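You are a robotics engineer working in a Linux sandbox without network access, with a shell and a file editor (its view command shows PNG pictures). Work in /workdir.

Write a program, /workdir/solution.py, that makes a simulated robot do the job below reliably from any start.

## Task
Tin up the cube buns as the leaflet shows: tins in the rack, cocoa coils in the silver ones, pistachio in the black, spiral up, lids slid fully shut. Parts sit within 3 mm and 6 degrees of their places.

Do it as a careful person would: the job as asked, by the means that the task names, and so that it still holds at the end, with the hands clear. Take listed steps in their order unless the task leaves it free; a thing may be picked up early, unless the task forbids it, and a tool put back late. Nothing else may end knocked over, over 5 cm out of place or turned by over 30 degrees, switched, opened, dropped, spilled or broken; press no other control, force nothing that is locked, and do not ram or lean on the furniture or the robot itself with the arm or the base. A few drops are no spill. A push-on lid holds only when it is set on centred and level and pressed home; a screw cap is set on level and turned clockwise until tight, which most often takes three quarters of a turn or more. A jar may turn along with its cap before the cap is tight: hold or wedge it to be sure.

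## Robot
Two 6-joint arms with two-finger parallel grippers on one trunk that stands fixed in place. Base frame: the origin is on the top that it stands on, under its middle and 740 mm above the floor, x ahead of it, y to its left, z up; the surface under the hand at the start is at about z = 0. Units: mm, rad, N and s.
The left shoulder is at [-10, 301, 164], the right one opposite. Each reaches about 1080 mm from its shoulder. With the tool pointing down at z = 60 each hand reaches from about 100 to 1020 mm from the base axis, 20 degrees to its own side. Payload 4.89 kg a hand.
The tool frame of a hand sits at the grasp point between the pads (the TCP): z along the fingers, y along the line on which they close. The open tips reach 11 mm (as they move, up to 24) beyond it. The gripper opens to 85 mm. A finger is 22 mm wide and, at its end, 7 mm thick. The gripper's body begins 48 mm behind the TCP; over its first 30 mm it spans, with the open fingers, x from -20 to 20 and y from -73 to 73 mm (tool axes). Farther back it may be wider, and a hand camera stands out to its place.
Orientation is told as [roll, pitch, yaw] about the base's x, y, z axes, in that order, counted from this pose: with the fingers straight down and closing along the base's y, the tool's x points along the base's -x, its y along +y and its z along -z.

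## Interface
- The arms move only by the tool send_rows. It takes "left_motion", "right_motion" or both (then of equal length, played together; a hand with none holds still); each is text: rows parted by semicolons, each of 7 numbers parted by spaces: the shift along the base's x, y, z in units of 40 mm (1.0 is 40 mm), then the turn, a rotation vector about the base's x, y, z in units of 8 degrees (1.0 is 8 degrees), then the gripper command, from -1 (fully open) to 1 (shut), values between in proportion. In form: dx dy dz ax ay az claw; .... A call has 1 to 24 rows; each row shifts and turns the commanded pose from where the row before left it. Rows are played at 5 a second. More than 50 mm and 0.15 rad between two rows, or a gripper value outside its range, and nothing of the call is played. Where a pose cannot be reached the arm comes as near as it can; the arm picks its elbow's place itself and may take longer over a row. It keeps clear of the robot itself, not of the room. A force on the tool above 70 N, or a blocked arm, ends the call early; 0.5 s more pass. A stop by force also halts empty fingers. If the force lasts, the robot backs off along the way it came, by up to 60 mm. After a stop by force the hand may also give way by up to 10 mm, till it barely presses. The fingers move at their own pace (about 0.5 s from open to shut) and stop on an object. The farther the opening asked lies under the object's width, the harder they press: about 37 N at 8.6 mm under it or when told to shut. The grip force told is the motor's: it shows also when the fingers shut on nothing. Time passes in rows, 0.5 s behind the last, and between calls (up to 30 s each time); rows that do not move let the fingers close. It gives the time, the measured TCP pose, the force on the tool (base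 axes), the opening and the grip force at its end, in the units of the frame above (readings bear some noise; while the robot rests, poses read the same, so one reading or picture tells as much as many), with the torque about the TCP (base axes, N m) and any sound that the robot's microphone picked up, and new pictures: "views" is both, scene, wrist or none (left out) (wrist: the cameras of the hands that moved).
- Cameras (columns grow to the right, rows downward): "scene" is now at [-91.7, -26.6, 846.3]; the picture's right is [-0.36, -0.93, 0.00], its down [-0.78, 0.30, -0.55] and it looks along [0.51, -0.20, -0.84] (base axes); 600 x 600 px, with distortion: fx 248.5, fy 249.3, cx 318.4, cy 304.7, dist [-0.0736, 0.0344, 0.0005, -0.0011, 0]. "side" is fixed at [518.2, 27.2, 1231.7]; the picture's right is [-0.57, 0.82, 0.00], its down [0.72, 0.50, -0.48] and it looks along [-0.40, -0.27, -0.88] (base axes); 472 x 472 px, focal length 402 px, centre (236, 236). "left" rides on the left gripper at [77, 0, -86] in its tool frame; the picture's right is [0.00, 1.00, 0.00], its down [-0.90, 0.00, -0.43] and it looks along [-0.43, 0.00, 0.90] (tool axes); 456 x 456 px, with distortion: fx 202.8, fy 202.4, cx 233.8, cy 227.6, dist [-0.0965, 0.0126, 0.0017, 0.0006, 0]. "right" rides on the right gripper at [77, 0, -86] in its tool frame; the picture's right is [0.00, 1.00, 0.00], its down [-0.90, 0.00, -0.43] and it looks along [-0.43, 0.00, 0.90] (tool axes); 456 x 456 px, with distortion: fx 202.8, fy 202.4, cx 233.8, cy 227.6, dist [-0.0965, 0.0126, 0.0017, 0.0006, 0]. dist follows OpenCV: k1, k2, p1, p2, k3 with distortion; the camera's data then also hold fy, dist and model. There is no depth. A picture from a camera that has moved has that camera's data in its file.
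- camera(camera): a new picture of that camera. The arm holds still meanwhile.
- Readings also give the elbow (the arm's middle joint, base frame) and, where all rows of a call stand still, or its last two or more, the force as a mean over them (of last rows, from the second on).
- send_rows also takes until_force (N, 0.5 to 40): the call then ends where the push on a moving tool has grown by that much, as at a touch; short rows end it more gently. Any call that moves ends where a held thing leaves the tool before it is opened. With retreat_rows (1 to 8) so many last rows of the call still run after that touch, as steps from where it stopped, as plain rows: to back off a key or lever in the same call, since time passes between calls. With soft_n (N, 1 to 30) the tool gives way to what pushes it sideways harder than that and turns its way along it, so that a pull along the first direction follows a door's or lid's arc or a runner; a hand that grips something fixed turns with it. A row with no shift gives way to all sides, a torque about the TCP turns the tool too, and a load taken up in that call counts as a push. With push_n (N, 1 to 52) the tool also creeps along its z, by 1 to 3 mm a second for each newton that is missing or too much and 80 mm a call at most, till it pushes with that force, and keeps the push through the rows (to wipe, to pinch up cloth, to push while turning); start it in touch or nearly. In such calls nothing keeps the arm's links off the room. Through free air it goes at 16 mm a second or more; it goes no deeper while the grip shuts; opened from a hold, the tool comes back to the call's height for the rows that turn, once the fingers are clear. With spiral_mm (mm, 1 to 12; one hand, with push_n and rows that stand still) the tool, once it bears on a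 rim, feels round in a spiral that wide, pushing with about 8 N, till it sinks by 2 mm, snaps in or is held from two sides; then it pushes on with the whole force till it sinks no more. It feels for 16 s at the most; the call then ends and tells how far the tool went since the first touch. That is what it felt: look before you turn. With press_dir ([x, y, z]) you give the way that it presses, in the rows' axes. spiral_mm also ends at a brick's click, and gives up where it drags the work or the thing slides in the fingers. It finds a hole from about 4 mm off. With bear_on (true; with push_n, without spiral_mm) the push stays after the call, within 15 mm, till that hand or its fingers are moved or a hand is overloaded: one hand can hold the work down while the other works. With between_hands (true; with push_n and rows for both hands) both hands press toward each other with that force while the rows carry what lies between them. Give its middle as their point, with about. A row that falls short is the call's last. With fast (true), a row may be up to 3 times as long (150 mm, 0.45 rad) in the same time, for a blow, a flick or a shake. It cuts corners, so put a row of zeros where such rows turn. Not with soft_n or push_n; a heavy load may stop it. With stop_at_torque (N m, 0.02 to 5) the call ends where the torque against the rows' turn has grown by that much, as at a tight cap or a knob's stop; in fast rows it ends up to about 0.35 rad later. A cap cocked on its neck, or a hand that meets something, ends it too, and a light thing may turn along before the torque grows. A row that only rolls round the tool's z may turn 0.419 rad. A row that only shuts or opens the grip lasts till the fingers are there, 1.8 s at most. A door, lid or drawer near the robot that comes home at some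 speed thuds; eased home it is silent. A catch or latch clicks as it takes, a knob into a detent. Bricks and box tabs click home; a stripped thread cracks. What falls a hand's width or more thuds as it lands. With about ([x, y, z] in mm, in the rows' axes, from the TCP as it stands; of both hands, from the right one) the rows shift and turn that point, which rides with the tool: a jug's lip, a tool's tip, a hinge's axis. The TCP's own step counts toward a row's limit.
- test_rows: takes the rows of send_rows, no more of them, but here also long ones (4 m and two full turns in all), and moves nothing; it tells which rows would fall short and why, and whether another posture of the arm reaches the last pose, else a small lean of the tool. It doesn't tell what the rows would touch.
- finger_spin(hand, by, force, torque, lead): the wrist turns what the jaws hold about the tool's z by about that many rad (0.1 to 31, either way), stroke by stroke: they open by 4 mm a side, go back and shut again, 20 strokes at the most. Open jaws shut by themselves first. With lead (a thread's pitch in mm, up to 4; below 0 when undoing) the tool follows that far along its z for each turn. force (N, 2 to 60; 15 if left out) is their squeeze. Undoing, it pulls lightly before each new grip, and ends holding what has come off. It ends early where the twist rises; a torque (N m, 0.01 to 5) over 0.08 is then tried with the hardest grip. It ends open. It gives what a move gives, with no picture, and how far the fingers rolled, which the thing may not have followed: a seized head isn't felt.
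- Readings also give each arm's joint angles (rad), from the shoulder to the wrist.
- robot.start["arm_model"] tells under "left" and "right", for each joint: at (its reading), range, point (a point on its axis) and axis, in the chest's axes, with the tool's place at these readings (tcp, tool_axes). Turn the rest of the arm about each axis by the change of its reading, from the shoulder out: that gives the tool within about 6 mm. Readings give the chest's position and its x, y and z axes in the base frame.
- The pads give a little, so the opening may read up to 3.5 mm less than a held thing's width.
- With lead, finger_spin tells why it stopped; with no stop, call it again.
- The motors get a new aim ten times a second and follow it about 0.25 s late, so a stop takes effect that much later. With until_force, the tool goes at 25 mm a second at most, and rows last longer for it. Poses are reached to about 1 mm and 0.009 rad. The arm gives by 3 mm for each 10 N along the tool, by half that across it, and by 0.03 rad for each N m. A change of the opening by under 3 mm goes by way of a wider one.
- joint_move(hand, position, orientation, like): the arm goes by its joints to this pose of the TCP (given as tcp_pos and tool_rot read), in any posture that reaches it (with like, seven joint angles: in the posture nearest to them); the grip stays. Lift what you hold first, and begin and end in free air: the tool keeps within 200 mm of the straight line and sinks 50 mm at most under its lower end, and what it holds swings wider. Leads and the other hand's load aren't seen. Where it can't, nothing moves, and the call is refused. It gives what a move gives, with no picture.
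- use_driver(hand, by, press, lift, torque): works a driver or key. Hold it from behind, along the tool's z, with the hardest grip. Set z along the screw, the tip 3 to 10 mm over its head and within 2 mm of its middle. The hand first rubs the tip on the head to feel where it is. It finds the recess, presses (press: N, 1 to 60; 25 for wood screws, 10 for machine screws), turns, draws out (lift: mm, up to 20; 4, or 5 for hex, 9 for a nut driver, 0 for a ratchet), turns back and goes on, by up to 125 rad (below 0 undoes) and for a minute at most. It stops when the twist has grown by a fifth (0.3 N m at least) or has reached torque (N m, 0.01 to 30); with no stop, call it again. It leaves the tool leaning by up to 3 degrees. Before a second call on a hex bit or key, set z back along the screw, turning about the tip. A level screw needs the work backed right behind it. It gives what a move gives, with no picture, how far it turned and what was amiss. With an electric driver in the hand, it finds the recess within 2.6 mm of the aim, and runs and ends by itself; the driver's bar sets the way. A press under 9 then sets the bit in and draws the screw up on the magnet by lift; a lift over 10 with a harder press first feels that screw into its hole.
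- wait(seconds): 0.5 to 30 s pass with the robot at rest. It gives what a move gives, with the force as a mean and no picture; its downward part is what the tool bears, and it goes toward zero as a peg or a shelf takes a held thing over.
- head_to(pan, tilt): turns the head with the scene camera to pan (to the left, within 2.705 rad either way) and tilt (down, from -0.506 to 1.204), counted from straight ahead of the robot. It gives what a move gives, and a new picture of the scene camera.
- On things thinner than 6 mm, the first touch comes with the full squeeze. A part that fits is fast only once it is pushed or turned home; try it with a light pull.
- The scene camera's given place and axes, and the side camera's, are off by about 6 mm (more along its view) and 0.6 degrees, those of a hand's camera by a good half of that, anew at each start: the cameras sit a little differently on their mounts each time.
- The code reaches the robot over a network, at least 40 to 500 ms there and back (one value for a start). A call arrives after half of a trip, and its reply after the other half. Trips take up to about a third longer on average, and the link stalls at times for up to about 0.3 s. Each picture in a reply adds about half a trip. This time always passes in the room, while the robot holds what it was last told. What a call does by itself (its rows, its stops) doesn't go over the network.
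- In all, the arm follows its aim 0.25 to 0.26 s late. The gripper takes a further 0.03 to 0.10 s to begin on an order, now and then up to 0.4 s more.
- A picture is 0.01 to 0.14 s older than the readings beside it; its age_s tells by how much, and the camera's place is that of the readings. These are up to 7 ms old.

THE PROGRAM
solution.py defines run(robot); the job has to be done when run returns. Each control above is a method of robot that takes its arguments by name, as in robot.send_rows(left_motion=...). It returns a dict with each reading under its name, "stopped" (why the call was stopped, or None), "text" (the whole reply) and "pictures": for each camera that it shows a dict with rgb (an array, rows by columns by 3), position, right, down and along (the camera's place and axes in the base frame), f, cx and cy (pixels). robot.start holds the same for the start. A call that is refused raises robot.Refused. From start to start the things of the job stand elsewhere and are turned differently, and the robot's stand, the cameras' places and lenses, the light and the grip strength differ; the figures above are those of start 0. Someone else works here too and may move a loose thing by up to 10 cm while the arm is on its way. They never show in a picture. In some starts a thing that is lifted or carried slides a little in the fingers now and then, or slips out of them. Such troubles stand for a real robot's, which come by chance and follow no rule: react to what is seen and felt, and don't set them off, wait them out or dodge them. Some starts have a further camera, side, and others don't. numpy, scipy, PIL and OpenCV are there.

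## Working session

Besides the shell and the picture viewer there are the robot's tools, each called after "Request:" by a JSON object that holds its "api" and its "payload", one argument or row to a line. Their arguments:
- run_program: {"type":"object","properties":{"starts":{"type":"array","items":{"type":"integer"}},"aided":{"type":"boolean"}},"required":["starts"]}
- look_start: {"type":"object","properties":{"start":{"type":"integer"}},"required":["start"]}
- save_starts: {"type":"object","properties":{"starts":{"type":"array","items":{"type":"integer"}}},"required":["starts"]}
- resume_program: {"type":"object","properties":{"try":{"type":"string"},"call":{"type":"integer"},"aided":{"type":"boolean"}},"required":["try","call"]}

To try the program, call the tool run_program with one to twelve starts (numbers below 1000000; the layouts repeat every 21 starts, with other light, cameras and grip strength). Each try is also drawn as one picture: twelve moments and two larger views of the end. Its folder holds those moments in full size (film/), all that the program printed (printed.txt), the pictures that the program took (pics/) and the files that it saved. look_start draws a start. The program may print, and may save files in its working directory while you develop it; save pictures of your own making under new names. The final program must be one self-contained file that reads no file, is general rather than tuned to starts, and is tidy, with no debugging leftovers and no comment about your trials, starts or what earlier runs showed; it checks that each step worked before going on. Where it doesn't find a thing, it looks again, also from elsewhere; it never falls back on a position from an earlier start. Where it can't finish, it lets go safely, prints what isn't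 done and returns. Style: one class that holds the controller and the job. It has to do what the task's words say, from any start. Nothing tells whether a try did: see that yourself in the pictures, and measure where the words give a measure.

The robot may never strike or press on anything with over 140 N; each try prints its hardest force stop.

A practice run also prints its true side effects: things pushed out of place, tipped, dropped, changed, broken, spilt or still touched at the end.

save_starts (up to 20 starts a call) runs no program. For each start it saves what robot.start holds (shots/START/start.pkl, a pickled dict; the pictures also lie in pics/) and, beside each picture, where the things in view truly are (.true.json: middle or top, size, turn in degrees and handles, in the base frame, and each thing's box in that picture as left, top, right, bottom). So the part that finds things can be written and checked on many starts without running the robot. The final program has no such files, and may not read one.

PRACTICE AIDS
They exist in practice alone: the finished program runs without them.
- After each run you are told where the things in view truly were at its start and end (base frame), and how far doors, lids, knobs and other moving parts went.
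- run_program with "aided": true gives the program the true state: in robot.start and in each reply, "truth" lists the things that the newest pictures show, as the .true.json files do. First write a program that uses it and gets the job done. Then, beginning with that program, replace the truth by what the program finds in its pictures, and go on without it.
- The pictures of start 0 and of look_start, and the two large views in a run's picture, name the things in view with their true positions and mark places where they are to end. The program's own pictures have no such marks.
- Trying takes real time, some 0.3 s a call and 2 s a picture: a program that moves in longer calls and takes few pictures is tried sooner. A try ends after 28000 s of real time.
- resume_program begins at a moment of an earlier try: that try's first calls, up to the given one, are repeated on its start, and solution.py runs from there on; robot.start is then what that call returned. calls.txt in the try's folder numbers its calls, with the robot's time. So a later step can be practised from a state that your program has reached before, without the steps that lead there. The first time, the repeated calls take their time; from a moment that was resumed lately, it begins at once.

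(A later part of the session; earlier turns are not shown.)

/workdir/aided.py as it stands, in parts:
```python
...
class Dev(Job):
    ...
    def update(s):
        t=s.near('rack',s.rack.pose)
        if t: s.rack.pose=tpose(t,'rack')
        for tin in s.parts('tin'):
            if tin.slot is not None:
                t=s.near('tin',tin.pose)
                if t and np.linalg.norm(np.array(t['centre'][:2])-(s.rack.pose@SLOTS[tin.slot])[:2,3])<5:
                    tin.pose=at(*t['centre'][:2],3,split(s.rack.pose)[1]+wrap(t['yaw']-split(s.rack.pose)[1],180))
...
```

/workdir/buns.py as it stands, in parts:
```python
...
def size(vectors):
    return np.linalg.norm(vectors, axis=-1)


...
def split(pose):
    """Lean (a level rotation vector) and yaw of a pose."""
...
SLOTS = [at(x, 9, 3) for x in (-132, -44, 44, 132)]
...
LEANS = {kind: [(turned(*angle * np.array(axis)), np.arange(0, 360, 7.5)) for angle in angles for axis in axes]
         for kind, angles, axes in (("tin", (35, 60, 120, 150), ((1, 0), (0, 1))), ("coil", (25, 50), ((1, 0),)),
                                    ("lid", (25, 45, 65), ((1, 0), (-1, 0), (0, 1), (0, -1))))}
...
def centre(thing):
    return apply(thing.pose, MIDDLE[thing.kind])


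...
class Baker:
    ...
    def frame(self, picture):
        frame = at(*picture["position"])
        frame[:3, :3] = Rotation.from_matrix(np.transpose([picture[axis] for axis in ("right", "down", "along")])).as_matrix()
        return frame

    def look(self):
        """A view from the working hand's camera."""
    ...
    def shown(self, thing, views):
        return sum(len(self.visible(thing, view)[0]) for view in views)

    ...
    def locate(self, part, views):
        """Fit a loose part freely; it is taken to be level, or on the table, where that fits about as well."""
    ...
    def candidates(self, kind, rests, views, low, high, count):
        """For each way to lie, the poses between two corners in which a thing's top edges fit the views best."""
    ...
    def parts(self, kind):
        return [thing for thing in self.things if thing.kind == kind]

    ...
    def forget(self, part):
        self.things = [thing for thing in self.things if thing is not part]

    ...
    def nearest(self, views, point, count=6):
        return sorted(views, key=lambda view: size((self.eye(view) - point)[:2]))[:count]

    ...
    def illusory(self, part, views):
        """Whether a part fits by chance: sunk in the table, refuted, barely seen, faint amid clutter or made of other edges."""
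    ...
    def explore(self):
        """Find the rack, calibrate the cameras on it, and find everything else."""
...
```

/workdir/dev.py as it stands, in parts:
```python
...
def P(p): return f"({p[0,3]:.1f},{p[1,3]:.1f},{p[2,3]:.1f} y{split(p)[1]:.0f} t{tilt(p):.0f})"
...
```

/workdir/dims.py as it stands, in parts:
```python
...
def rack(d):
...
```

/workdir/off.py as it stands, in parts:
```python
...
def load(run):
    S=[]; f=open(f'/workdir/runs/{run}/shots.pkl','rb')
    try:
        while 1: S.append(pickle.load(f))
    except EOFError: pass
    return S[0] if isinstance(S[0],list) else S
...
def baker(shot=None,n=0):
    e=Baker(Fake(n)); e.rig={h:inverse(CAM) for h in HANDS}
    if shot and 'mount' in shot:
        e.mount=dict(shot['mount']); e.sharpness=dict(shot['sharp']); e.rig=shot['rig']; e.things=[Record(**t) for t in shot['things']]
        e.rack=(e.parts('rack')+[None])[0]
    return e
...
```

```bash
cd /workdir && sed -n 950,1232p buns.py
```

```text
    def grips(self, part):
        """Ways to hold an upright part: the tool's pose on it, the openings round it and a cost."""
        if part.kind == "tin":
            holds = [(0, 32, (0, 180), 70, 56, 0), (0, 34, (90, 270), 76, 64, 70),
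                     (-27, 36, (0, 180), 16, 2, 60), (27, 36, (0, 180), 16, 2, 60)]
        elif part.kind == "coil":
            holds = [(0, 17, range(0, 360, 30), 58, 42, 0)]
        else:
            holds = [(-30, 9.5, (0, 180), 18, 3, 0), (0, 1.5, (90, 270), 80, 70, 50)]
        grips = []
        for (y, tips, yaws, wide, width, cost), lean in product(holds, (0, -15, 15, -30, 30, -45, 45, -60, 60)):
            sine, cosine, tip = np.sin(np.radians(lean)), np.cos(np.radians(lean)), tip_reach(width)
            extra = abs(lean) * (part.kind == "coil")
            z = tips - extra / 6 + tip * cosine + 11 * abs(sine)
            grips += [Record(pose=at(0, y, z, yaw) @ at(x=0.6 * tip * sine) @ DOWN @ turned(y=lean),
                             wide=wide, width=width, play=2.5, cost=cost + abs(lean) + extra + 60 * (abs(lean) > 45))
                      for yaw in yaws if width > 2 or abs(lean) < 40]
        return grips

    def strain(self, hand, pose, gap, skip, least=0.0):
        """Cost of a tool pose by reach, wrist roll and room; infinite where it won't do."""
        (bearing, radius), roll = self.bearing(hand, pose), abs(self.roll(hand, pose))
        if not 150 < radius < 905 or roll > 168:
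            return np.inf
        across = at(yaw=bearing)[:3, 1]
        link = np.cross(pose[:3, 2], across)
        wrist = apply(pose, (0, 0, -WRIST))
        joint = wrist - WRIST_LINK * link / size(link)
        points = np.r_[apply(pose, hand_points(gap)), [wrist, joint, joint + SIDE[hand] * WRIST_OFFSET * across]]
        bulge = np.r_[np.zeros(len(points) - 3), [WRIST_RADIUS] * 3]
        rooms = self.room(points, skip) - bulge
        room = rooms.min()
        if room < least or (points[:, 2] - 1.6 * bulge).min() < 1:
            return np.inf
        failures = sum(h == hand and size((old - pose)[:2, 3]) < 20 and abs(old - pose)[:3, :3].max() < 0.2
                       for h, old in self.spoiled)
        crowding = max(0, 260 - size(pose[:2, 3] - self.base[HANDS[hand == "left"]]))
        return (max(0, 290 - radius) / 3 + max(0, radius - 840) / 3 + max(0, roll - 110) / 4 + roll / 40 + crowding / 2
                + 4 * max(0, 8 - room) + 0.6 * max(0, 30 - room) + 2.5 * max(0, 30 - rooms[-3:].min()) + 40 * failures)

    def seat(self, kind, slot):
        """Pose in which a part arrives at a slot."""
        if kind == "tin":
            return self.rack.pose @ SLOTS[slot]
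        return self.filling("tin", slot).pose @ (at(0, -0.4, RIM - 15) if kind == "coil" else at(0, LID_START, LID_FOOT))

    def off_centre(self, slot):
        """How far aside and ahead of its pocket's middle a tin ends, once its lid has pushed it to the far wall."""
        aside = (inverse(self.seat("tin", slot)) @ self.filling("tin", slot).pose)[0, 3]
        return np.clip(aside, -POCKET_PLAY, POCKET_PLAY), POCKET_PLAY

    def plans(self, part, grips, goals, known):
        """Ways for either hand to carry a part to one of the goals: (pose, slot, turn in the slot, cost)."""
        plans = []
        for hand, grip in product(HANDS, grips):
            pick = part.pose @ grip.pose
            cost = grip.cost + self.strain(hand, pick, grip.wide, [part]) + 25 * (hand != self.hand)
            for goal, slot, spin, extra in goals if np.isfinite(cost) else ():
                place = goal @ at(yaw=spin) @ grip.pose
                key = hand, (place.round(1) + 0.0).tobytes()
                if key not in known:
                    skip = [part] + [thing for thing in self.things if slot is not None and thing.slot == slot]
                    known[key] = self.strain(hand, place, grip.width + 8, skip)
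                if np.isfinite(known[key]):
                    plans.append(Record(part=part, hand=hand, grip=grip, pick=pick, place=place, goal=goal, slot=slot, spin=spin,
                                        cost=cost + known[key] + extra, held=inverse(grip.pose)))
        return plans

    def direct_plans(self, part, known):
        spins = {"tin": (0, 180), "coil": range(0, 360, 30), "lid": (0,)}[part.kind]
        return self.plans(part, self.grips(part),
                          [(self.seat(part.kind, slot), slot, spin, 0) for slot in self.open_slots(part.kind)
                           if part.sort in (None, slot % 2) for spin in spins], known)

    def table_goals(self, part, pose, count):
        """A part tilted as in the pose, set down with any turn on the free spots nearest to the rack or the part."""
        spots = [spot for spot in self.spots if self.room([(*spot, 20)], [part])[0] > 55]
        spots.sort(key=lambda spot: size(spot - centre(part)[:2]) + size(spot - centre(self.rack)[:2]))
        pose = grounded(part.kind, at(*-apply(pose, MIDDLE[part.kind])) @ pose)
        return [at(*spot, yaw=yaw) @ pose for spot in spots[:count] for yaw in range(0, 360, 30)]

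    def relay_plans(self, part, known):
        """Ways to put a part down where it is easier to take to a slot."""
        goals, before = [], part.pose
        for part.pose in self.table_goals(part, at(), 8):
            goals.append((part.pose, None, 0, 100 + min([plan.cost for plan in self.direct_plans(part, known)], default=np.inf)))
        part.pose = before
        return self.plans(part, self.grips(part), [goal for goal in goals if np.isfinite(goal[3])], known)

    def pinches(self, part):
        """Ways to hold a tumbled part from above, with the fingers closing on a line that is about level."""
        grips = []
        for (frame, depth, width, cost), side, lean in product(PINCHES[part.kind], (0, 180), np.arange(0, 360, 7.5)):
            pose = frame @ at(yaw=side) @ DOWN @ turned(y=lean)
            pick = part.pose @ pose
            tips = apply(pose, [(x, y * (width / 2 + 1), depth) for x, y in product((-11, 0, 11), (-1, 1))])
            if tilt(pick @ DOWN) < 70 and abs(pick[2, 1]) < 0.65 \
                    and self.unhidden(-1e5 * pose[:3, 2], tips, at(), OPAQUE[part.kind]).all():
                grips.append(Record(pose=pose @ at(z=depth - tip_reach(width)), wide=min(OPEN, 1.2 * width + 8),
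                                    width=width, play=6,
                                    cost=cost + 100 * abs(pick[2, 1])))
        return grips

    def righting_plans(self, part, turning):
        """Ways to put a tumbled part down on a free spot, as it is or turned towards upright; a lid falls flat from half way."""
        now, is_lid = tilt(part.pose), part.kind == "lid"
        angle = turning * (now - min(now / 2, 45 if is_lid else 15) if now < 120 else 105 if is_lid else 90)
        plans = []
        for grip in self.pinches(part):
            pick = part.pose @ grip.pose
            for axis in np.outer((1, -1), pick[:3, 1] * (1, 1, 0)) if now > 150 else [-split(part.pose)[0]]:
                turn = turned(*angle * axis / size(axis))
                lean = max(tilt(pick @ DOWN), tilt(turn @ pick @ DOWN))
                if lean < 48 + angle / 4:
                    goals = self.table_goals(part, turn @ part.pose, 6)
                    plans += self.plans(part, [grip], [(goal, None, 0, lean + tilt(goal)) for goal in goals], {})
        return plans

    def pouring_plans(self, slot):
        """Ways to take a tin from its pocket and tip it out low over a bare spot, so that a rolling coil stays within reach."""
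        def stray(goal):
            end = apply(goal, (0, 0, 400))[:2]
            return size(end - np.clip(end, (170, -400), (450, 400))) / 3

        tin = self.filling("tin", slot)
        grips = [grip for grip in self.grips(tin) if grip.width == 56]
        goals = [(at(z=z) @ goal, None, 0, 2 * z + stray(goal)) for sign, z in product((1, -1), (5, 20, 40))
                 for goal in self.table_goals(tin, turned(y=sign * POURING), 12)]
        plans = self.plans(tin, grips, goals, {})
        for plan in plans:
            plan.slot = slot
        return plans

    def on_rack(self, part):
        return part.slot is None and (abs(apply(inverse(self.rack.pose), centre(part))[:2]) < (195, 65)).all()

    def high(self, plan):
        """Height of the tool at which the part in it clears the rack and all that is or may be on it."""
        part, grip = plan.part, plan.grip.pose[:3, 3]
        others = [thing for thing in self.things if thing.kind in KINDS and thing is not part]
        lift = 120 if len(others) < 11 or any(map(self.on_rack, others)) else 100 if part.kind == "lid" else 80
        return lift + max(grip[2], size(grip - MIDDLE[part.kind]) + 35 * (tilt(part.pose) > 30))

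    def first_reachable(self, plans):
        """The cheapest plan that the robot says it can reach; plans of like cost are tried hand by hand."""
        known, hand = {}, self.hand
        for plan in sorted(plans, key=lambda plan: (plan.cost // 60, plan.hand != hand, plan.cost)):
            keys = [(plan.hand, (pose.round(1) + 0.0).tobytes()) for pose in (plan.pick, plan.place)]
            if len(known) < 150 and all(known.get(key, True) for key in keys):
                self.use(plan.hand)
                for key, pose in zip(keys, (plan.pick, plan.place)):
                    if key not in known:
                        known[key] = self.reachable(pose, self.high(plan))
                    if not known[key]:
                        self.spoiled.append((plan.hand, pose))
                        break
                else:
                    return plan
        return None

    def open_slots(self, kind):
        """Slots that wait for a part of this kind."""
        earlier = KINDS[:KINDS.index(kind)]
        return [slot for slot in range(4) if not self.filling(kind, slot) and all(self.filling(other, slot) for other in earlier)
                and slot not in self.askew]

    def choose(self, kind):
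        """The easiest next step with a part of this kind; one that lies on the rack comes first."""
        loose = [part for part in self.parts(kind) if part.slot is None
                 and any(part.sort in (None, slot % 2) for slot in self.open_slots(kind))]
        for parts in ([part for part in loose if self.on_rack(part)], loose):
            upright, known = [part for part in parts if tilt(part.pose) < 30], {}
            direct = [plan for part in upright for plan in self.direct_plans(part, known)]
            plan = (self.first_reachable([plan for plan in direct if plan.cost < 130])
                    or self.first_reachable([plan for plan in direct if plan.cost >= 130]
                                            + [plan for part in upright for plan in self.relay_plans(part, known)]))
            for turning in (True, False):
                plan = plan or self.first_reachable([plan for part in parts if tilt(part.pose) >= 30
                                                     for plan in self.righting_plans(part, turning)])
            if plan:
                return plan
        return None

    # ---------------------------------------------------------------- Handling

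    def inspect(self, plan):
        """Look at the part closely from several places and end over it; returns whether it is where it was thought to be."""
        part, high, views = plan.part, max(self.high(plan), plan.pick[2, 3] + 60), []
        hover = self.ascent(plan.pick, high)[-1]
        ahead = at(yaw=split(hover @ DOWN)[1])
        shifts = [apply(ahead, shift)
                  for shift in ((80, 0, 10), (30, 70, 10), (30, -70, 10), (-50, 0, 20), (0, 45, 20), (0, -45, 20))]
        if part.kind == "coil" and 60 < tilt(part.pose) < 120:
            views = self.look_at_side(part, 0, 180)
        elif part.kind == "tin" and tilt(part.pose) > 60 and not part.inspected:
            views = [view for side in range(0, 360, 90) for view in self.look_at_side(part, side)]
        views += self.look_from([at(*shift) @ hover for shift in shifts], high, 1)
        self.travel(hover, high, gap=OPEN)
        views.append(self.look())
        score, least = self.locate(part, views), self.believable(part) * (0.9 if tilt(part.pose) > 30 else 1)
        part.inspected = True
        if tumbled_tin(part):
            return score > 0.9 * least
        return score > least and (self.shown(part, views[-1:]) < 10 or self.fit([part], views[-1:], FIXED, 1) > 0.8 * least)

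    def runner(self, lid):
        """The tin on whose flanges a lid lies, if there is one."""
        for tin in self.parts("tin"):
            local = inverse(tin.pose) @ lid.pose
            if tin.slot is not None and (abs(local[:3, 3] - (0, -20, LID_FOOT)) < (8, 38, 9)).all() \
                    and size(change(at(), local)[1]) < 15:
                return tin
        return None

    def holding(self, plan):
        return self.gap[self.hand] < plan.grip.width and abs(self.width() - plan.grip.width) < plan.grip.play + 1 \
            and self.width() > 0.8

    def grasp(self, plan):
        """Take hold of a part from above and lift it."""
        part, grip = plan.part, plan.grip
        plan.pick = part.pose @ grip.pose
        *between, top = self.ascent(plan.pick, max(plan.pick[2, 3] + 30, self.aim[self.hand][2, 3] - 25))
        self.go(top, gap=grip.wide, rest=1)
        why = self.settle(*between, plan.pick, within=1.5)
        if why and size(change(self.tool(self.hand), plan.pick)[0]) > grip.play + 1.5:
            raise RuntimeError(why)
        self.go(gap=grip.width - (6 if part.kind == "coil" else 11), rest=1)
        if not self.holding(plan):
            self.go(gap=grip.wide, rest=1)
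            raise RuntimeError("the fingers did not close on the part")
        tin = part.kind == "lid" and self.runner(part)
        if tin:
            back = LID_START - 12 - (inverse(tin.pose) @ part.pose)[1, 3]
            self.go(at(*back * tin.pose[:3, 1]) @ self.aim[self.hand], step=4, until_force=12)
        self.go(*self.ascent(self.aim[self.hand], max(self.high(plan), plan.pick[2, 3] + 30)), step=25)

    def check_hold(self, plan):
        """See how the part sits in the fingers by now, and that the rack is still in its place."""
        part, view = plan.part, self.look()
        gripped = view.tool @ inverse(plan.grip.pose)

        def slide(pose):
            return (pose @ plan.grip.pose - view.tool)[:3, 3]

        def doubt(pose):
            x, y, z = slide(pose)
            return 0.02 * np.hypot(np.hypot(x, y), max(0, z - 2)) + (0 if part.kind == "lid" else 0.012) * max(0, -z)

        swings, play = ((0,), SLIPPING) if part.kind == "coil" else ((0, 7, -7), SWINGING)
        guesses = [at(z=-z) @ view.tool @ turned(y=swing) @ inverse(plan.grip.pose)
                   for z, swing in product((-4, 0, 4, 8, 12), swings)]
        self.fit_best(part, guesses, [view], play, doubt, axes=view.tool)
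        if part.kind == "coil":
            self.orient(part, [view])
        turn = change(part.pose, gripped)[1]
        if size(turn) < {"tin": 0, "coil": 6, "lid": 4.8}[part.kind]:
            part.pose = about(centre(part), turned(*turn)) @ part.pose
        score = self.fit([part], [view], SLIPPING, 2, axes=view.tool)
        if not self.holding(plan) or score < 0.75 * GOOD or size(turn) > 18 or part.kind == "lid" and slide(part.pose)[2] < -8:
            raise RuntimeError("the part has slipped")
        plan.held = inverse(view.tool) @ part.pose
        if not self.follow_rack([view], 1.5):
            raise RuntimeError("the rack has moved")

    def aim_at(self, plan, y=0.0, z=0.0, x=0.0):
        """Tool pose that brings the held part to its seat, or this far from it."""
        return self.seat(plan.part.kind, plan.slot) @ at(x, y, z, plan.spin) @ inverse(plan.held)

    def release(self, plan, rise=50):
        self.go(gap=plan.grip.width + 10, rest=1)
        self.go(*self.ascent(self.aim[self.hand], self.aim[self.hand][2, 3] + rise))

    def put_down(self, plan, place):
        """Lower the held part onto the table with the tool in this pose, and let go."""
        self.hover(plan, place)
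        self.follow(at(z=30) @ place, at(z=8) @ place, until_force=4)
        if self.tool(self.hand)[2, 3] > place[2, 3] + 22:
            raise RuntimeError("something is in the way")
        self.follow(at(z=-8) @ place, step=2, until_force=3)
        self.release(plan)

    def hover(self, plan, pose):
```

```bash
cd /workdir && sed -n 1413,1520p buns.py; cat off.py; cat mont.py
```

```text
    def carry_out(self, plan):
        """Do one step; returns whether the part's place is known afterwards."""
        part, before = plan.part, plan.part.pose
        pouring = part.slot is not None
        if not self.inspect(plan):
            self.spoiled.append((plan.hand, plan.pick))
            self.illusions.append(apply(before, MIDDLE[part.kind]))
            return False
        shift, turn = change(before, part.pose)
        if size(turn) > 15:
            self.spoiled.append((plan.hand, plan.pick))
        if size(shift) > 8 or size(turn) > 15:
            return True
        self.askew.discard(part.slot)
        part.slot = None
        self.grasp(plan)
        if plan.slot is None:
            self.put_down(plan, plan.place)
            part.pose = plan.goal
            return False
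        if pouring:
            self.pour(plan)
        getattr(self, "insert_" + part.kind)(plan)
        if part.kind != "coil":
            return self.verify(part, plan.slot)
        self.forget(part)
        return self.bed(plan.slot)

    def back_out(self, plan):
        """After a failed step: put back what is still in the hand, and rise. Returns where the part may be."""
        self.read = self.robot.wait(seconds=0.5)
        where = self.tool(self.hand)[:3, 3]
        if self.holding(plan):
            try:
                self.put_down(plan, plan.pick)
            except RuntimeError:
                if self.holding(plan):
                    self.shift(z=-self.aim[self.hand][2, 3], until_force=4)
            where = self.tool(self.hand)[:3, 3]
        if self.gap[self.hand] < plan.grip.width and self.width() > 1:
            self.follow(gap=plan.grip.width + 10, rest=1)
        self.rise(140)
        return where

    def attempt(self, plan):
        """Carry out a plan; after trouble, back out and look for the part again."""
        try:
            if self.carry_out(plan):
                return
            where, guess = centre(plan.part), plan.part.pose
        except RuntimeError as trouble:
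            print(f"Trouble with a {plan.part.kind}: {trouble}")
            if str(trouble) != LOST:
                self.spoiled += [(plan.hand, plan.pick), (plan.hand, plan.place)]
            where, guess = self.back_out(plan), plan.pick @ inverse(plan.grip.pose)
        self.askew.discard(plan.part.slot)
        self.forget(plan.part)
        if self.rack_lost:
            self.regain_rack()
        self.seek(plan.part.kind, where, guess)

    def step(self):
        """Do the next thing that is due; returns whether there was any."""
        for slot in self.askew:
            plan = self.first_reachable(self.pouring_plans(slot))
            if plan:
                self.attempt(plan)
                self.seek("coil", apply(plan.goal, (0, 0, RIM)))
                return True
        for kind in KINDS:
            if self.open_slots(kind) and self.searches[kind] < 3:
                plan = self.choose(kind)
                if plan:
                    self.attempt(plan)
                else:
                    self.searches[kind] += 1
                    for part in self.parts(kind):
                        if part.slot is None:
                            self.illusions.append(centre(part))
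                            self.forget(part)
                    self.seek(kind, centre(self.rack))
                return True
        return False

    def work(self):
        for self.hand in HANDS:
            self.rise(ABOVE_ALL + 40)
        explored = False
        for _ in range(80):
            try:
                if not explored:
                    self.explore()
                    explored = True
                if not self.step():
                    break
            except (RuntimeError, self.robot.Refused) as trouble:
                print(f"Trouble: {trouble}")
                self.rise(180)
                if not explored:
                    break
        self.rise(180)
        undone = [f"{kind} {slot + 1}" for kind in KINDS for slot in range(4) if not self.filling(kind, slot)]
        print("Not in place: " + ", ".join(undone) if undone else "All four buns are tinned up.")


def run(robot):
    Baker(robot).work()
import sys,pickle,json,time,glob
from buns import *
import buns
from mont import tile
from dev import P,NAME
np.set_printoptions(suppress=True,precision=2,linewidth=190)
CAM=at(77,0,-86); CAM[:3,:3]=np.array([[0,1,0],[-0.9023,0,-0.4311],[-0.4311,0,0.9023]]).T
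def load(run):
    S=[]; f=open(f'/workdir/runs/{run}/shots.pkl','rb')
    try:
        while 1: S.append(pickle.load(f))
    except EOFError: pass
    return S[0] if isinstance(S[0],list) else S
class Fake:
    Refused=ValueError
    def __init__(s,n=0): s.start=pickle.load(open(f'/workdir/shots/{n}/start.pkl','rb'))
    def camera(s,camera): return dict(pictures={camera:s.pic})
    def test_rows(s,**k): return dict(text='')
def baker(shot=None,n=0):
    e=Baker(Fake(n)); e.rig={h:inverse(CAM) for h in HANDS}
    if shot and 'mount' in shot:
        e.mount=dict(shot['mount']); e.sharpness=dict(shot['sharp']); e.rig=shot['rig']; e.things=[Record(**t) for t in shot['things']]
        e.rack=(e.parts('rack')+[None])[0]
    return e
def mkview(e,s):
    p=dict(s['pic']); p['rgb']=cv2.imdecode(p['png'],1); e.robot.pic=p; e.hand=s['hand']
    e.read=dict(e.read); e.read[e.hand+'_joint angles']=s['read'].get(e.hand+'_joint angles',[0]); e.read[e.hand+'_gripper_width']=s['read'].get(e.hand+'_gripper_width',85)
    v=e.look(); v.tag=s['tag']; v.truth=s.get('truth') or s['read'].get('truth'); v.rgb=p['rgb']; return v
def draw(e,v,things,sc=2,crop=None,gamma=1,text=''):
    im=v.rgb[:,:,::-1].copy()
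    if gamma!=1: im=(255*(im/255.)**gamma).astype(np.uint8)
    o=np.zeros(2)
    if crop:
        c=e.pixels(v,centre(things[0])); o=np.clip(c-crop,0,456-2*crop).astype(int); im=im[o[1]:o[1]+2*crop,o[0]:o[0]+2*crop]
    else: im=im[:370]
    im=cv2.resize(im,None,fx=sc,fy=sc,interpolation=cv2.INTER_CUBIC)
    for t in things:
        if t.kind not in MIDDLE: continue
        m,h=e.visible(t,v)
        for a,b in zip(m-h*.5,m+h*.5):
            q=(e.pixels(v,np.array([a,b]))-o+.5)*sc-.5
            cv2.line(im,tuple((q[0]*16).astype(int)),tuple((q[1]*16).astype(int)),(255,80,0),1,cv2.LINE_AA,4)
    cv2.putText(im,text,(3,14),0,.5,(255,0,255))
    return im
if __name__=='__main__':
    S=load(sys.argv[1]); sc=float(sys.argv[2]); cols=int(sys.argv[3]); idx=[]; ims=[]
    for a in sys.argv[4:]:
        if ':' in a: i,j=a.split(':'); idx+=range(int(i),min(int(j),len(S)))
        elif a.isdigit(): idx.append(int(a))
        else: idx+=[i for i,s in enumerate(S) if a in s['tag']]
    for i in idx:
        e=baker(S[min(i+1,len(S)-1)]); ims.append(draw(e,mkview(e,S[i]),[] if 'plain' in sys.argv else e.things,sc,text=f"{i} {S[i]['hand'][0]} {S[i]['tag']}"))
    tile(ims,cols)
import sys,pickle,cv2,numpy as np
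def shots(run):
    S=pickle.load(open(f'/workdir/runs/{run}/shots.pkl','rb'))
    for s in S: s['pic']['rgb']=cv2.imdecode(s['pic']['png'],1)
    return S
def tile(ims,cols,out='v.png'):
    H=max(i.shape[0] for i in ims);W=max(i.shape[1] for i in ims)
    ims=[cv2.copyMakeBorder(i,0,H-i.shape[0],0,W-i.shape[1],0) for i in ims]
    while len(ims)%cols: ims.append(np.zeros_like(ims[0]))
    cv2.imwrite(out,np.vstack([np.hstack(ims[i:i+cols]) for i in range(0,len(ims),cols)]))
if __name__=='__main__':
    S=shots(sys.argv[1]); sc=float(sys.argv[2]); cols=int(sys.argv[3]); ims=[]
    idx=[]
    for a in sys.argv[4:]:
        if ':' in a: i,j=a.split(':'); idx+=range(int(i),min(int(j),len(S)))
        elif a.isdigit(): idx.append(int(a))
        else: idx+=[i for i,s in enumerate(S) if a in s['tag']]
    for i in idx:
        im=cv2.resize(S[i]['pic']['rgb'][:370,:,::-1],None,fx=sc,fy=sc,interpolation=cv2.INTER_CUBIC)
        cv2.putText(im,f"{i} {S[i]['hand'][0]} {S[i]['tag']}",(3,14),0,0.5,(255,0,255)); ims.append(im)
    tile(ims,cols)
```

```bash
cd /workdir && cat > m2.py <<'E'
import sys,glob,cv2,numpy as np
run=sys.argv[1]; s=float(sys.argv[2]); cols=int(sys.argv[3])
ims=[]
for i in sys.argv[4:]:
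    f=glob.glob(f'runs/{run}/pics/{int(i):03d}_*.png')[0]
    im=cv2.resize(cv2.imread(f),None,fx=s,fy=s,interpolation=cv2.INTER_AREA)
    cv2.putText(im,i,(3,14),0,0.5,(0,255,0),1); ims.append(im)
while len(ims)%cols: ims.append(0*ims[0])
cv2.imwrite('v.png',np.vstack([np.hstack(ims[k:k+cols]) for k in range(0,len(ims),cols)]))
E
python m2.py 046_start240 0.56 6 143 146 152 154 169 172 175 178 238 240 255 258 261 264 321 323 331 349 352 358 361 363 369 371 391 394 397 462 471 474
```

```text
(no output)
```

View /workdir/v.png

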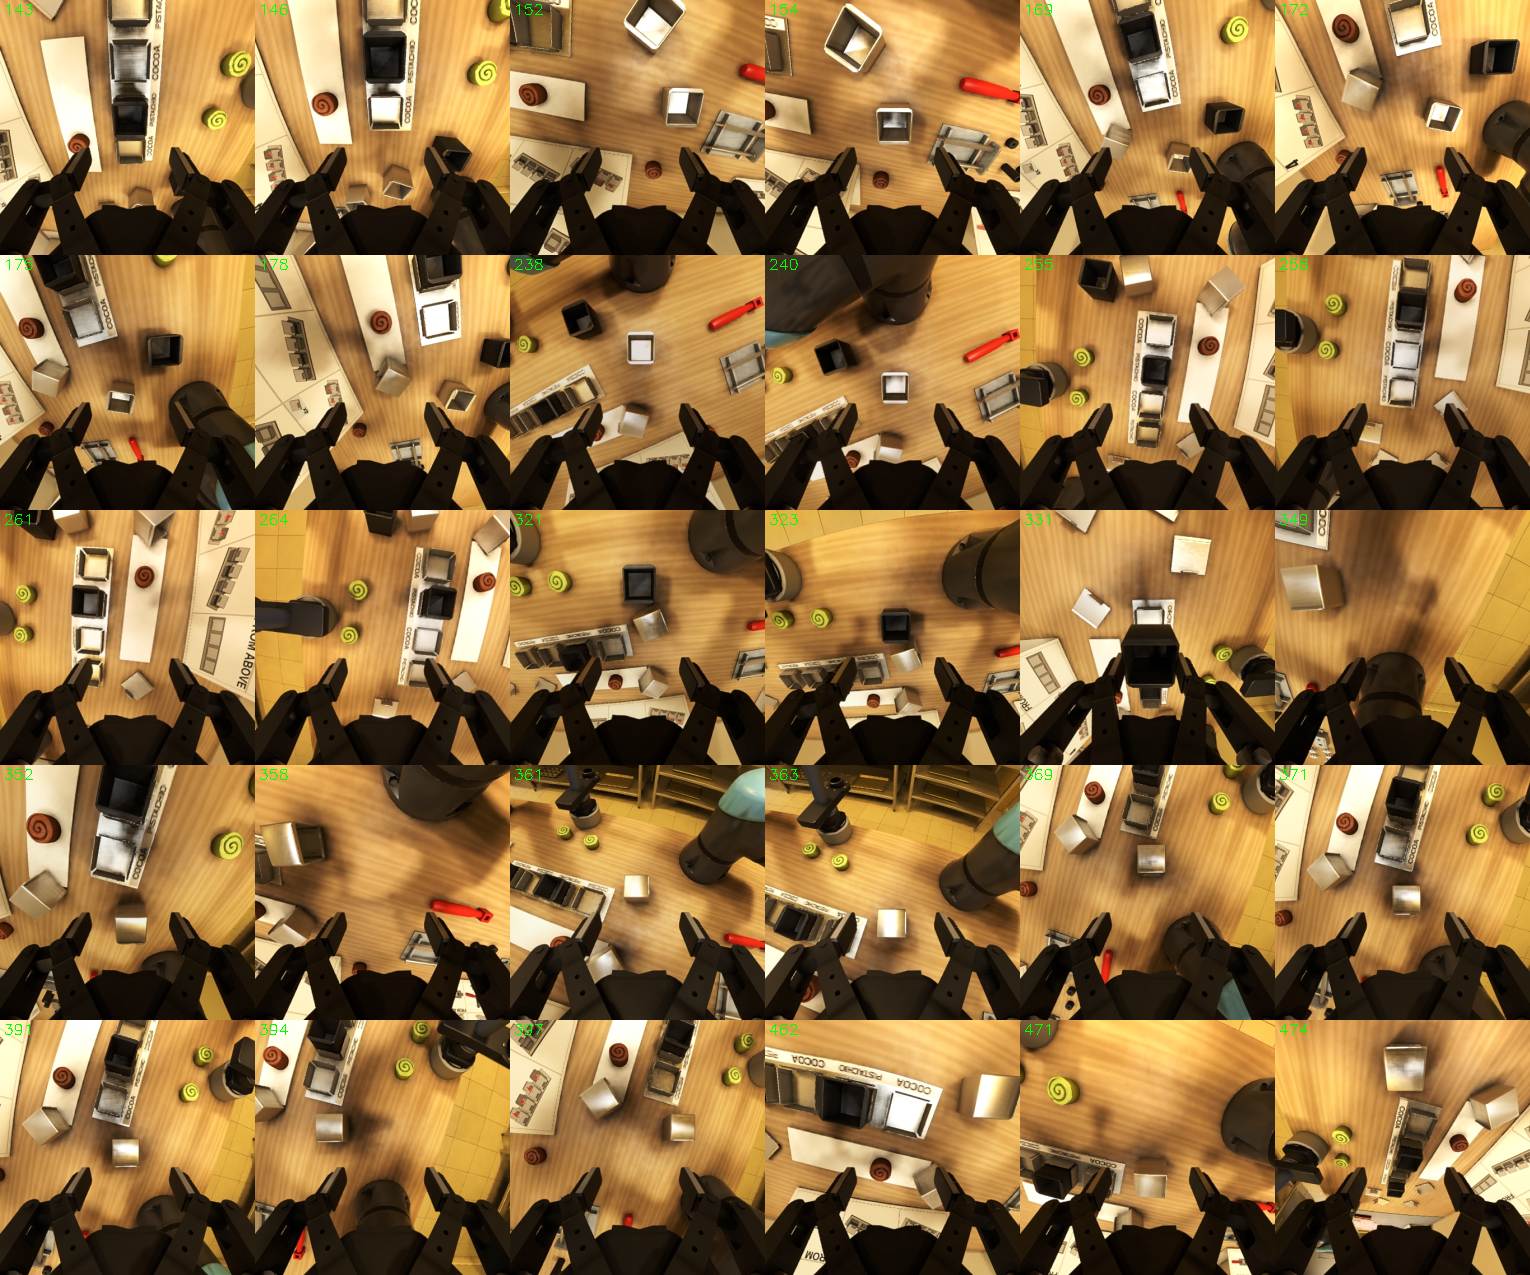

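```bash
cd /workdir && sed -n 677,705p buns.py; cat > rp.py <<'E'
from off import *
import re
def views_of(run,e,idx):
    out=[]
    for i in idx:
        f=glob.glob(f'/workdir/runs/{run}/pics/{i:03d}_*.png')[0]; hand=f[:-4].split('_')[-1]
        p=json.load(open(f[:-4]+'.json')); p['rgb']=cv2.imread(f)[:,:,::-1].copy()
        e.robot.pic=p; e.hand=hand
        tool=e.frame(p)@e.rig[hand]; e.tool=lambda h,t=tool:t
        v=e.look(); v.rgb=p['rgb']; v.i=i; out.append(v)
    return out
def allidx(run): return sorted({int(f.split('/')[-1].split('_')[0]) for f in glob.glob(f'/workdir/runs/{run}/pics/*.png')}-{0})
def explored(run):
    e=baker(); V=views_of(run,e,allidx(run)[:40]); 
    def take(hand,high):
        o=[]
        while V and V[0].hand==hand and (V[0].tool[2,3]>250)==high and (high or abs(V[0].tool[2,3]-140)<4 and len(o)<6): o.append(V.pop(0))
        return o
    def survey(hand,shift=0): e.hand=hand; return take(hand,True)
    e.survey=survey; e.look_at_rack=lambda c=None: take(e.hand,False)
    e.explore(); del e.survey, e.look_at_rack, e.tool
    return e
if __name__=='__main__':
    e=explored(sys.argv[1]); pickle.dump({k:v for k,v in e.__dict__.items() if k not in('robot','read')},open('ex_'+sys.argv[1]+'.pkl','wb'))
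    for t in e.things: print(t.kind,P(t.pose),getattr(t,'sort',None))
    print(e.sharpness)
E
time python rp.py 046_start240
```

```text
    def candidates(self, kind, rests, views, low, high, count):
        """For each way to lie, the poses between two corners in which a thing's top edges fit the views best."""
        margin = 90 if kind in ("rack", "leaflet") else 25
        low, inner = np.array(low, float), (np.subtract(high, low) / CELL).astype(int)
        planes, found = {}, []
        for rest, yaws in rests:
            eye = (0.1, 0.1, 900)
            middle, half = edges(kind, rest, eye)
            middle, half = apply(rest, middle), half @ rest[:3, :3].T
            keep = self.unhidden(eye, middle, rest, OPAQUE.get(kind, []) * (kind != "coil"))
            keep &= (abs(half[:, 2]) < 0.5 * size(half)) & (middle[:, 2] < 150)
            middle, half, levels = middle[keep], half[keep], (middle[keep, 2] / 4).round() * 4
            for z in set(levels) - set(planes):
                planes[z] = self.level_edges(views, z, low - margin * CELL, tuple(inner + 2 * margin))[0]
            best, turn = np.full(inner, -1, np.float32), np.zeros(inner)
            for yaw in yaws:
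                score = np.zeros(inner, np.float32)
                cells = (apply(at(yaw=yaw), middle)[:, :2] / CELL).round().astype(int) + margin
                for (i, j), z, angle in zip(cells, levels, 2 * (np.arctan2(half[:, 1], half[:, 0]) + np.radians(yaw))):
                    for plane, share in zip(planes[z], (np.cos(angle), np.sin(angle))):
                        cv2.scaleAdd(plane[i:i + inner[0], j:j + inner[1]], share / len(middle), score, score)
                turn[score > best] = yaw
                best = np.maximum(best, score)
            peaks = sorted(map(tuple, np.argwhere((best == maximum_filter(best, 15)) & (best > 0.1))),
                           key=lambda peak: -best[peak])
            poses = (at(*low + np.multiply(peak, CELL), yaw=turn[peak]) @ rest for peak in peaks[:40])
            found += [pose for pose in poses if kind not in KINDS or self.vacant(kind, pose)][:count]
        return found

wall (735.3,0.0,0.0 y0 t0) None
pole (0.0,0.0,0.0 y0 t0) None
base (60.0,419.9,0.0 y0 t0) None
base (60.0,-420.1,0.0 y0 t0) None
leaflet (531.1,869.3,0.0 y-90 t63) None
leaflet (514.7,134.8,0.0 y-87 t63) None
rack (270.6,14.3,0.0 y-90 t0) None
leaflet (540.3,-1021.8,0.0 y-90 t63) None
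tin (423.7,306.0,0.0 y66 t0) 1
tin (139.7,238.3,0.0 y172 t0) 1
tin (250.5,328.3,0.0 y155 t0) 0
tin (356.9,403.8,0.0 y12 t0) 0
coil (534.4,403.3,0.0 y-0 t0) 0
coil (392.4,128.1,8.6 y-0 t0) 0
coil (90.6,-34.8,0.0 y0 t0) 1
coil (103.8,71.0,0.0 y0 t0) 1
lid (413.5,-147.8,0.0 y-43 t0) None
lid (246.2,-350.6,0.0 y-118 t0) None
lid (200.5,-248.7,0.0 y176 t0) None
lid (408.4,-340.5,0.0 y143 t0) None
{'left': np.float64(0.636469689023467), 'right': np.float64(0.6426212419383283)}
real	0m7.796s
user	0m8.126s
sys	0m0.153s
```

```bash
cd /workdir && nproc && cat > t90.py <<'E'
from rp import *
run='046_start240'
def state():
    e=baker(); e.__dict__.update(pickle.load(open('ex_'+run+'.pkl','rb'))); return e
def prep(stage):
    e=state(); T=e.parts('tin')
    T[0].pose=e.rack.pose@SLOTS[1]; T[0].slot=1; e.forget(T[3])
    if stage>=1: e.forget(T[2])
    if stage>=2: T[1].pose=e.rack.pose@SLOTS[3]; T[1].slot=3
    if stage>=3: e.things.append(T[2]); T[2].pose=e.rack.pose@SLOTS[2]; T[2].slot=2
    return e
SETS=[(0,[169,172,175,178]),(0,[183,186,190,193,196,200,204]),(0,[212,215,218,222,225,229,232]),(1,[255,258,261,264]),(2,[391,394,397,401]),(2,[491,494,497,500]),(3,[600,603,606,609]),(3,[612,616,619,622,625,629,632])]
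true=np.array([395,239,34.])
if __name__=='__main__':
  for st,idx in SETS:
    e=prep(st); V=views_of(run,e,idx)
    print('SET',idx,[v.tool[:3,3].round() for v in V[:1]])
    for name,rests in (('z2',e.rests('tin',2)),('z12',e.rests('tin',12)),('lean',e.rests('tin',2,ways=LEANS))):
        for pose in e.candidates('tin',rests,V,true[:2]-220,true[:2]+220,6):
            part=Record(kind='tin',pose=pose,slot=None,sort=None,inspected=False)
            if size((centre(part)-true)[:2])<30:
                near=e.nearest(V,centre(part)); part.score=e.locate(part,near)
                print('  ',name,P(pose),'->',P(part.pose),centre(part).round(),round(part.score,2),e.shown(part,near),e.illusory(part,near))
E
time python t90.py; python m2.py 046_start240 1.1 3 172 175 178 352 391 397
```

```text
2
SET [169, 172, 175, 178] [array([296., 192., 179.])]
   z2 (395.0,244.0,2.0 y142 t0) -> (390.5,240.8,4.9 y139 t7) [392. 244.  33.] 0.46 237 True
   z2 (397.5,244.0,58.0 y142 t180) -> (373.5,259.4,31.5 y42 t84) [394. 241.  35.] 0.66 214 True
   z2 (417.3,266.3,30.0 y-45 t90) -> (373.5,259.4,31.4 y42 t84) [394. 241.  35.] 0.66 214 True
   z2 (409.5,263.7,33.9 y-128 t86) -> (373.5,259.4,31.4 y42 t84) [394. 241.  35.] 0.66 214 True
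   z12 (392.5,241.5,12.0 y142 t0) -> (389.6,242.3,4.4 y144 t8) [393. 243.  32.] 0.36 244 True
   z12 (392.5,241.5,68.0 y135 t180) -> (373.5,259.4,31.5 y42 t84) [394. 241.  35.] 0.67 214 True
   z12 (370.3,261.0,40.0 y53 t90) -> (373.5,259.4,31.4 y42 t84) [394. 241.  35.] 0.66 214 True
   z12 (404.5,261.2,43.9 y-128 t86) -> (373.5,259.3,31.4 y42 t84) [394. 241.  35.] 0.66 214 True
   lean (375.2,217.3,54.2 y142 t120) -> (373.5,259.3,31.5 y42 t84) [394. 241.  35.] 0.67 214 True
   lean (419.6,216.9,57.7 y135 t120) -> (419.2,218.9,49.2 y140 t113) [401. 237.  38.] 0.3 196 True
   lean (419.8,278.2,57.7 y-128 t120) -> (417.6,275.3,69.8 y-123 t126) [404. 257.  53.] 0.42 184 False
   lean (401.0,250.1,64.5 y-37 t150) -> (373.5,259.3,31.4 y-138 t84) [394. 241.  35.] 0.67 214 True
   lean (401.0,250.1,66.5 y-127 t150) -> (396.3,246.9,65.4 y-113 t161) [392. 239.  39.] 0.37 190 True
SET [183, 186, 190, 193, 196, 200, 204] [array([ 219., -668.,  311.])]
   z2 (395.0,246.5,2.0 y142 t0) -> (396.3,234.6,7.5 y139 t8) [396. 238.  35.] 0.51 218 True
   z2 (397.5,246.5,58.0 y135 t180) -> (373.2,259.0,32.2 y42 t84) [394. 241.  35.] 0.75 192 True
   z2 (419.7,229.5,30.0 y-128 t90) -> (373.2,259.0,32.2 y-138 t84) [394. 241.  35.] 0.75 192 True
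   z2 (409.5,263.7,33.9 y-128 t86) -> (373.2,259.0,32.2 y42 t84) [394. 241.  35.] 0.75 192 True
   z12 (392.5,241.5,12.0 y142 t0) -> (394.0,236.1,8.0 y142 t6) [395. 239.  36.] 0.53 222 True
   z12 (392.5,244.0,68.0 y142 t180) -> (373.2,259.0,32.2 y42 t84) [394. 241.  35.] 0.75 192 True
   z12 (372.7,263.8,40.0 y45 t90) -> (373.2,259.0,32.2 y42 t84) [394. 241.  35.] 0.75 192 True
   z12 (407.0,261.2,43.9 y-128 t86) -> (373.2,259.0,32.2 y42 t84) [394. 241.  35.] 0.75 192 True
   lean (403.5,250.1,64.5 y-37 t150) -> (373.2,259.0,32.2 y-138 t84) [394. 241.  35.] 0.75 193 True
SET [212, 215, 218, 222, 225, 229, 232] [array([221., 669., 310.])]
   z2 (395.0,244.0,2.0 y135 t0) -> (393.3,236.1,7.1 y140 t8) [395. 240.  35.] 0.5 247 True
   z2 (395.0,244.0,58.0 y142 t180) -> (372.8,258.8,31.9 y42 t83) [394. 240.  35.] 0.73 233 True
   z2 (414.8,224.2,30.0 y-135 t90) -> (372.9,258.8,31.9 y-138 t83) [394. 240.  35.] 0.73 233 True
   z2 (372.8,261.0,33.9 y-38 t86) -> (372.8,258.8,31.9 y42 t83) [394. 240.  35.] 0.73 233 True
   z12 (392.5,246.5,12.0 y53 t0) -> (392.8,235.2,6.8 y50 t12) [394. 241.  34.] 0.5 238 True
   z12 (392.5,246.5,68.0 y142 t180) -> (372.9,258.8,31.9 y42 t83) [394. 240.  35.] 0.73 233 True
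   z12 (414.7,229.5,40.0 y-128 t90) -> (372.8,258.8,31.9 y-138 t83) [394. 240.  35.] 0.73 233 True
   z12 (412.2,234.5,43.9 y142 t86) -> (372.8,258.9,31.9 y42 t84) [394. 240.  35.] 0.73 233 True
   lean (367.9,219.4,54.2 y135 t120) -> (415.6,221.0,38.5 y-34 t97) [395. 239.  35.] 0.69 226 True
   lean (424.2,224.2,54.2 y-128 t120) -> (372.9,258.8,31.8 y-138 t83) [394. 240.  35.] 0.73 233 True
   lean (365.4,219.4,57.7 y45 t120) -> (415.6,221.0,38.4 y146 t97) [395. 239.  35.] 0.69 226 True
   lean (424.2,221.7,57.7 y142 t120) -> (421.3,218.1,61.1 y148 t123) [403. 233.  46.] 0.44 198 True
   lean (394.9,246.4,64.5 y-45 t150) -> (372.8,258.8,31.9 y-138 t83) [394. 240.  35.] 0.73 233 True
   lean (394.9,248.9,66.5 y-135 t150) -> (395.8,246.6,63.1 y-123 t155) [389. 237.  38.] 0.35 204 True
   lean (393.9,247.5,66.5 y-38 t150) -> (392.3,245.4,67.5 y-71 t157) [399. 236.  42.] 0.38 192 True
SET [255, 258, 261, 264] [array([276.,  26., 181.])]
   z2 (395.0,246.5,2.0 y142 t0) -> (395.3,238.3,5.1 y141 t7) [396. 242.  33.] 0.47 112 True
   z2 (397.5,251.5,58.0 y142 t180) -> (418.1,224.4,35.7 y53 t96) [397. 243.  33.] 0.66 117 True
   z2 (414.5,273.7,30.0 y-37 t90) -> (417.0,223.7,35.7 y-34 t95) [396. 242.  33.] 0.63 120 True
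   z2 (409.5,266.2,33.9 y-128 t86) -> (418.1,224.4,35.7 y-127 t96) [397. 243.  33.] 0.66 117 True
   z12 (395.0,239.0,12.0 y142 t0) -> (394.7,238.6,5.0 y142 t7) [396. 242.  33.] 0.47 115 True
   z12 (392.5,244.0,68.0 y142 t180) -> (418.1,224.4,35.7 y53 t96) [397. 243.  33.] 0.66 117 True
   z12 (372.7,261.3,40.0 y45 t90) -> (373.8,263.1,28.5 y130 t88) [395. 244.  30.] 0.56 168 True
   z12 (370.3,256.0,43.9 y-38 t86) -> (418.1,224.4,35.7 y-127 t96) [397. 243.  33.] 0.66 117 True
   lean (365.2,207.3,54.2 y142 t120) -> (371.6,215.3,44.9 y131 t109) [389. 235.  36.] 0.35 120 True
   lean (372.7,214.8,57.7 y52 t120) -> (373.6,260.0,29.8 y40 t83) [394. 241.  33.] 0.58 165 True
   lean (398.5,247.6,64.5 y-37 t150) -> (372.8,260.3,31.5 y134 t85) [394. 242.  34.] 0.55 162 True
   lean (386.0,235.1,66.5 y-127 t150) -> (373.7,260.2,30.1 y40 t83) [394. 242.  33.] 0.58 165 True
SET [391, 394, 397, 401] [array([219., 255., 180.])]
   z2 (397.5,241.5,2.0 y142 t0) -> (391.3,239.4,4.4 y139 t7) [393. 242.  32.] 0.45 215 True
   z2 (397.5,241.5,58.0 y142 t180) -> (375.2,257.7,30.3 y41 t83) [396. 239.  34.] 0.71 176 True
   z2 (419.7,224.5,30.0 y-128 t90) -> (375.2,257.7,30.3 y-139 t83) [396. 239.  34.] 0.71 176 True
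   z2 (412.0,263.7,33.9 y-128 t86) -> (375.2,257.7,30.3 y41 t83) [396. 239.  34.] 0.71 176 True
   z12 (392.5,241.5,12.0 y142 t0) -> (391.1,239.7,4.4 y139 t7) [393. 243.  32.] 0.45 215 True
   z12 (392.5,244.0,68.0 y142 t180) -> (375.2,257.7,30.3 y41 t83) [396. 239.  34.] 0.71 176 True
   z12 (414.7,227.0,40.0 y-128 t90) -> (375.2,257.7,30.3 y-139 t83) [396. 239.  34.] 0.71 176 True
   z12 (409.7,227.0,43.9 y142 t86) -> (411.8,222.0,42.3 y146 t91) [390. 240.  42.] 0.38 250 True
   lean (380.8,248.8,26.2 y53 t60) -> (421.3,257.5,29.2 y64 t88) [402. 237.  30.] 0.47 214 True
   lean (378.3,248.8,29.7 y-38 t60) -> (386.9,250.2,16.3 y-41 t63) [406. 235.  29.] 0.47 175 True
   lean (419.6,216.9,54.2 y-135 t120) -> (386.1,249.3,16.5 y-43 t63) [406. 234.  29.] 0.49 185 True
   lean (417.1,216.9,57.7 y135 t120) -> (417.5,217.2,52.4 y148 t119) [399. 234.  39.] 0.32 195 True
   lean (393.9,245.0,64.5 y53 t150) -> (424.0,218.9,35.9 y50 t106) [403. 236.  28.] 0.44 210 True
   lean (392.6,246.4,66.5 y-45 t150) -> (375.2,257.7,30.3 y41 t83) [396. 239.  34.] 0.71 176 True
SET [491, 494, 497, 500] [array([ 120., -160.,  180.])]
SET [600, 603, 606, 609] [array([272., 126., 181.])]
   z2 (395.0,244.0,2.0 y142 t0) -> (391.9,238.3,6.4 y139 t8) [393. 242.  34.] 0.43 205 True
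   z2 (397.5,246.5,58.0 y142 t180) -> (373.4,258.4,32.5 y42 t84) [394. 240.  35.] 0.6 208 True
   z2 (419.7,229.5,30.0 y-128 t90) -> (373.4,258.4,32.5 y-138 t84) [394. 240.  35.] 0.6 208 True
   z2 (412.0,263.7,33.9 y-128 t86) -> (373.2,258.4,32.8 y42 t84) [394. 240.  36.] 0.6 208 True
   z12 (390.0,241.5,12.0 y142 t0) -> (391.8,238.3,6.4 y139 t8) [393. 242.  34.] 0.43 205 True
   z12 (392.5,244.0,68.0 y142 t180) -> (373.3,258.4,32.6 y42 t84) [394. 240.  35.] 0.6 208 True
   z12 (414.7,224.5,40.0 y-128 t90) -> (373.3,258.4,32.6 y-138 t84) [394. 240.  35.] 0.6 208 True
   z12 (412.2,224.5,43.9 y142 t86) -> (373.4,258.4,32.5 y42 t84) [394. 240.  35.] 0.6 209 True
   lean (377.7,219.8,54.2 y142 t120) -> (373.1,258.4,32.8 y42 t85) [394. 240.  36.] 0.6 208 True
   lean (419.6,216.9,57.7 y135 t120) -> (417.2,215.2,46.9 y138 t109) [399. 235.  38.] 0.33 202 True
   lean (403.5,252.6,64.5 y-37 t150) -> (397.3,246.7,66.1 y-27 t160) [392. 239.  40.] 0.36 175 True
   lean (401.0,250.1,66.5 y-127 t150) -> (397.5,247.7,65.3 y-83 t161) [395. 239.  39.] 0.36 185 True
SET [612, 616, 619, 622, 625, 629, 632] [array([222., 672., 310.])]
   z2 (395.0,244.0,2.0 y135 t0) -> (396.2,245.7,0.0 y142 t0) [396. 246.  28.] 0.35 241 True
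   z2 (395.0,241.5,58.0 y142 t180) -> (373.5,257.6,32.2 y41 t83) [394. 239.  35.] 0.73 241 True
   z2 (414.8,221.7,30.0 y-135 t90) -> (373.5,257.6,32.2 y-139 t83) [394. 239.  35.] 0.73 241 True
   z2 (372.8,258.5,33.9 y-38 t86) -> (373.5,257.6,32.2 y41 t83) [394. 239.  35.] 0.73 241 True
   z12 (392.5,244.0,12.0 y53 t0) -> (393.5,233.4,7.4 y49 t12) [395. 239.  35.] 0.52 239 True
   z12 (392.5,244.0,68.0 y53 t180) -> (373.5,257.6,32.2 y41 t83) [394. 239.  35.] 0.73 241 True
   z12 (414.7,227.0,40.0 y-128 t90) -> (373.5,257.7,32.3 y-139 t83) [394. 239.  35.] 0.73 241 True
   z12 (414.7,234.5,43.9 y142 t86) -> (373.6,257.7,32.3 y41 t83) [394. 239.  35.] 0.73 241 True
   lean (367.9,216.9,54.2 y135 t120) -> (373.5,257.6,32.2 y41 t83) [394. 239.  35.] 0.73 241 True
   lean (424.2,221.7,54.2 y-128 t120) -> (373.7,257.8,32.2 y-139 t83) [394. 239.  35.] 0.73 236 True
   lean (365.4,219.4,57.7 y45 t120) -> (394.7,243.6,63.8 y-173 t171) [394. 239.  36.] 0.64 205 True
   lean (426.7,221.7,57.7 y142 t120) -> (381.1,212.6,46.2 y108 t95) [400. 233.  44.] 0.41 213 True
   lean (396.0,245.1,64.5 y-37 t150) -> (373.5,257.6,32.2 y-139 t83) [394. 239.  35.] 0.73 241 True
   lean (394.9,246.4,66.5 y-135 t150) -> (395.8,244.8,62.5 y-138 t161) [390. 238.  36.] 0.39 212 True
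   lean (393.9,245.0,66.5 y-38 t150) -> (373.6,257.6,32.2 y41 t83) [394. 239.  35.] 0.72 241 True
real	0m31.786s
user	0m31.579s
sys	0m0.206s
```

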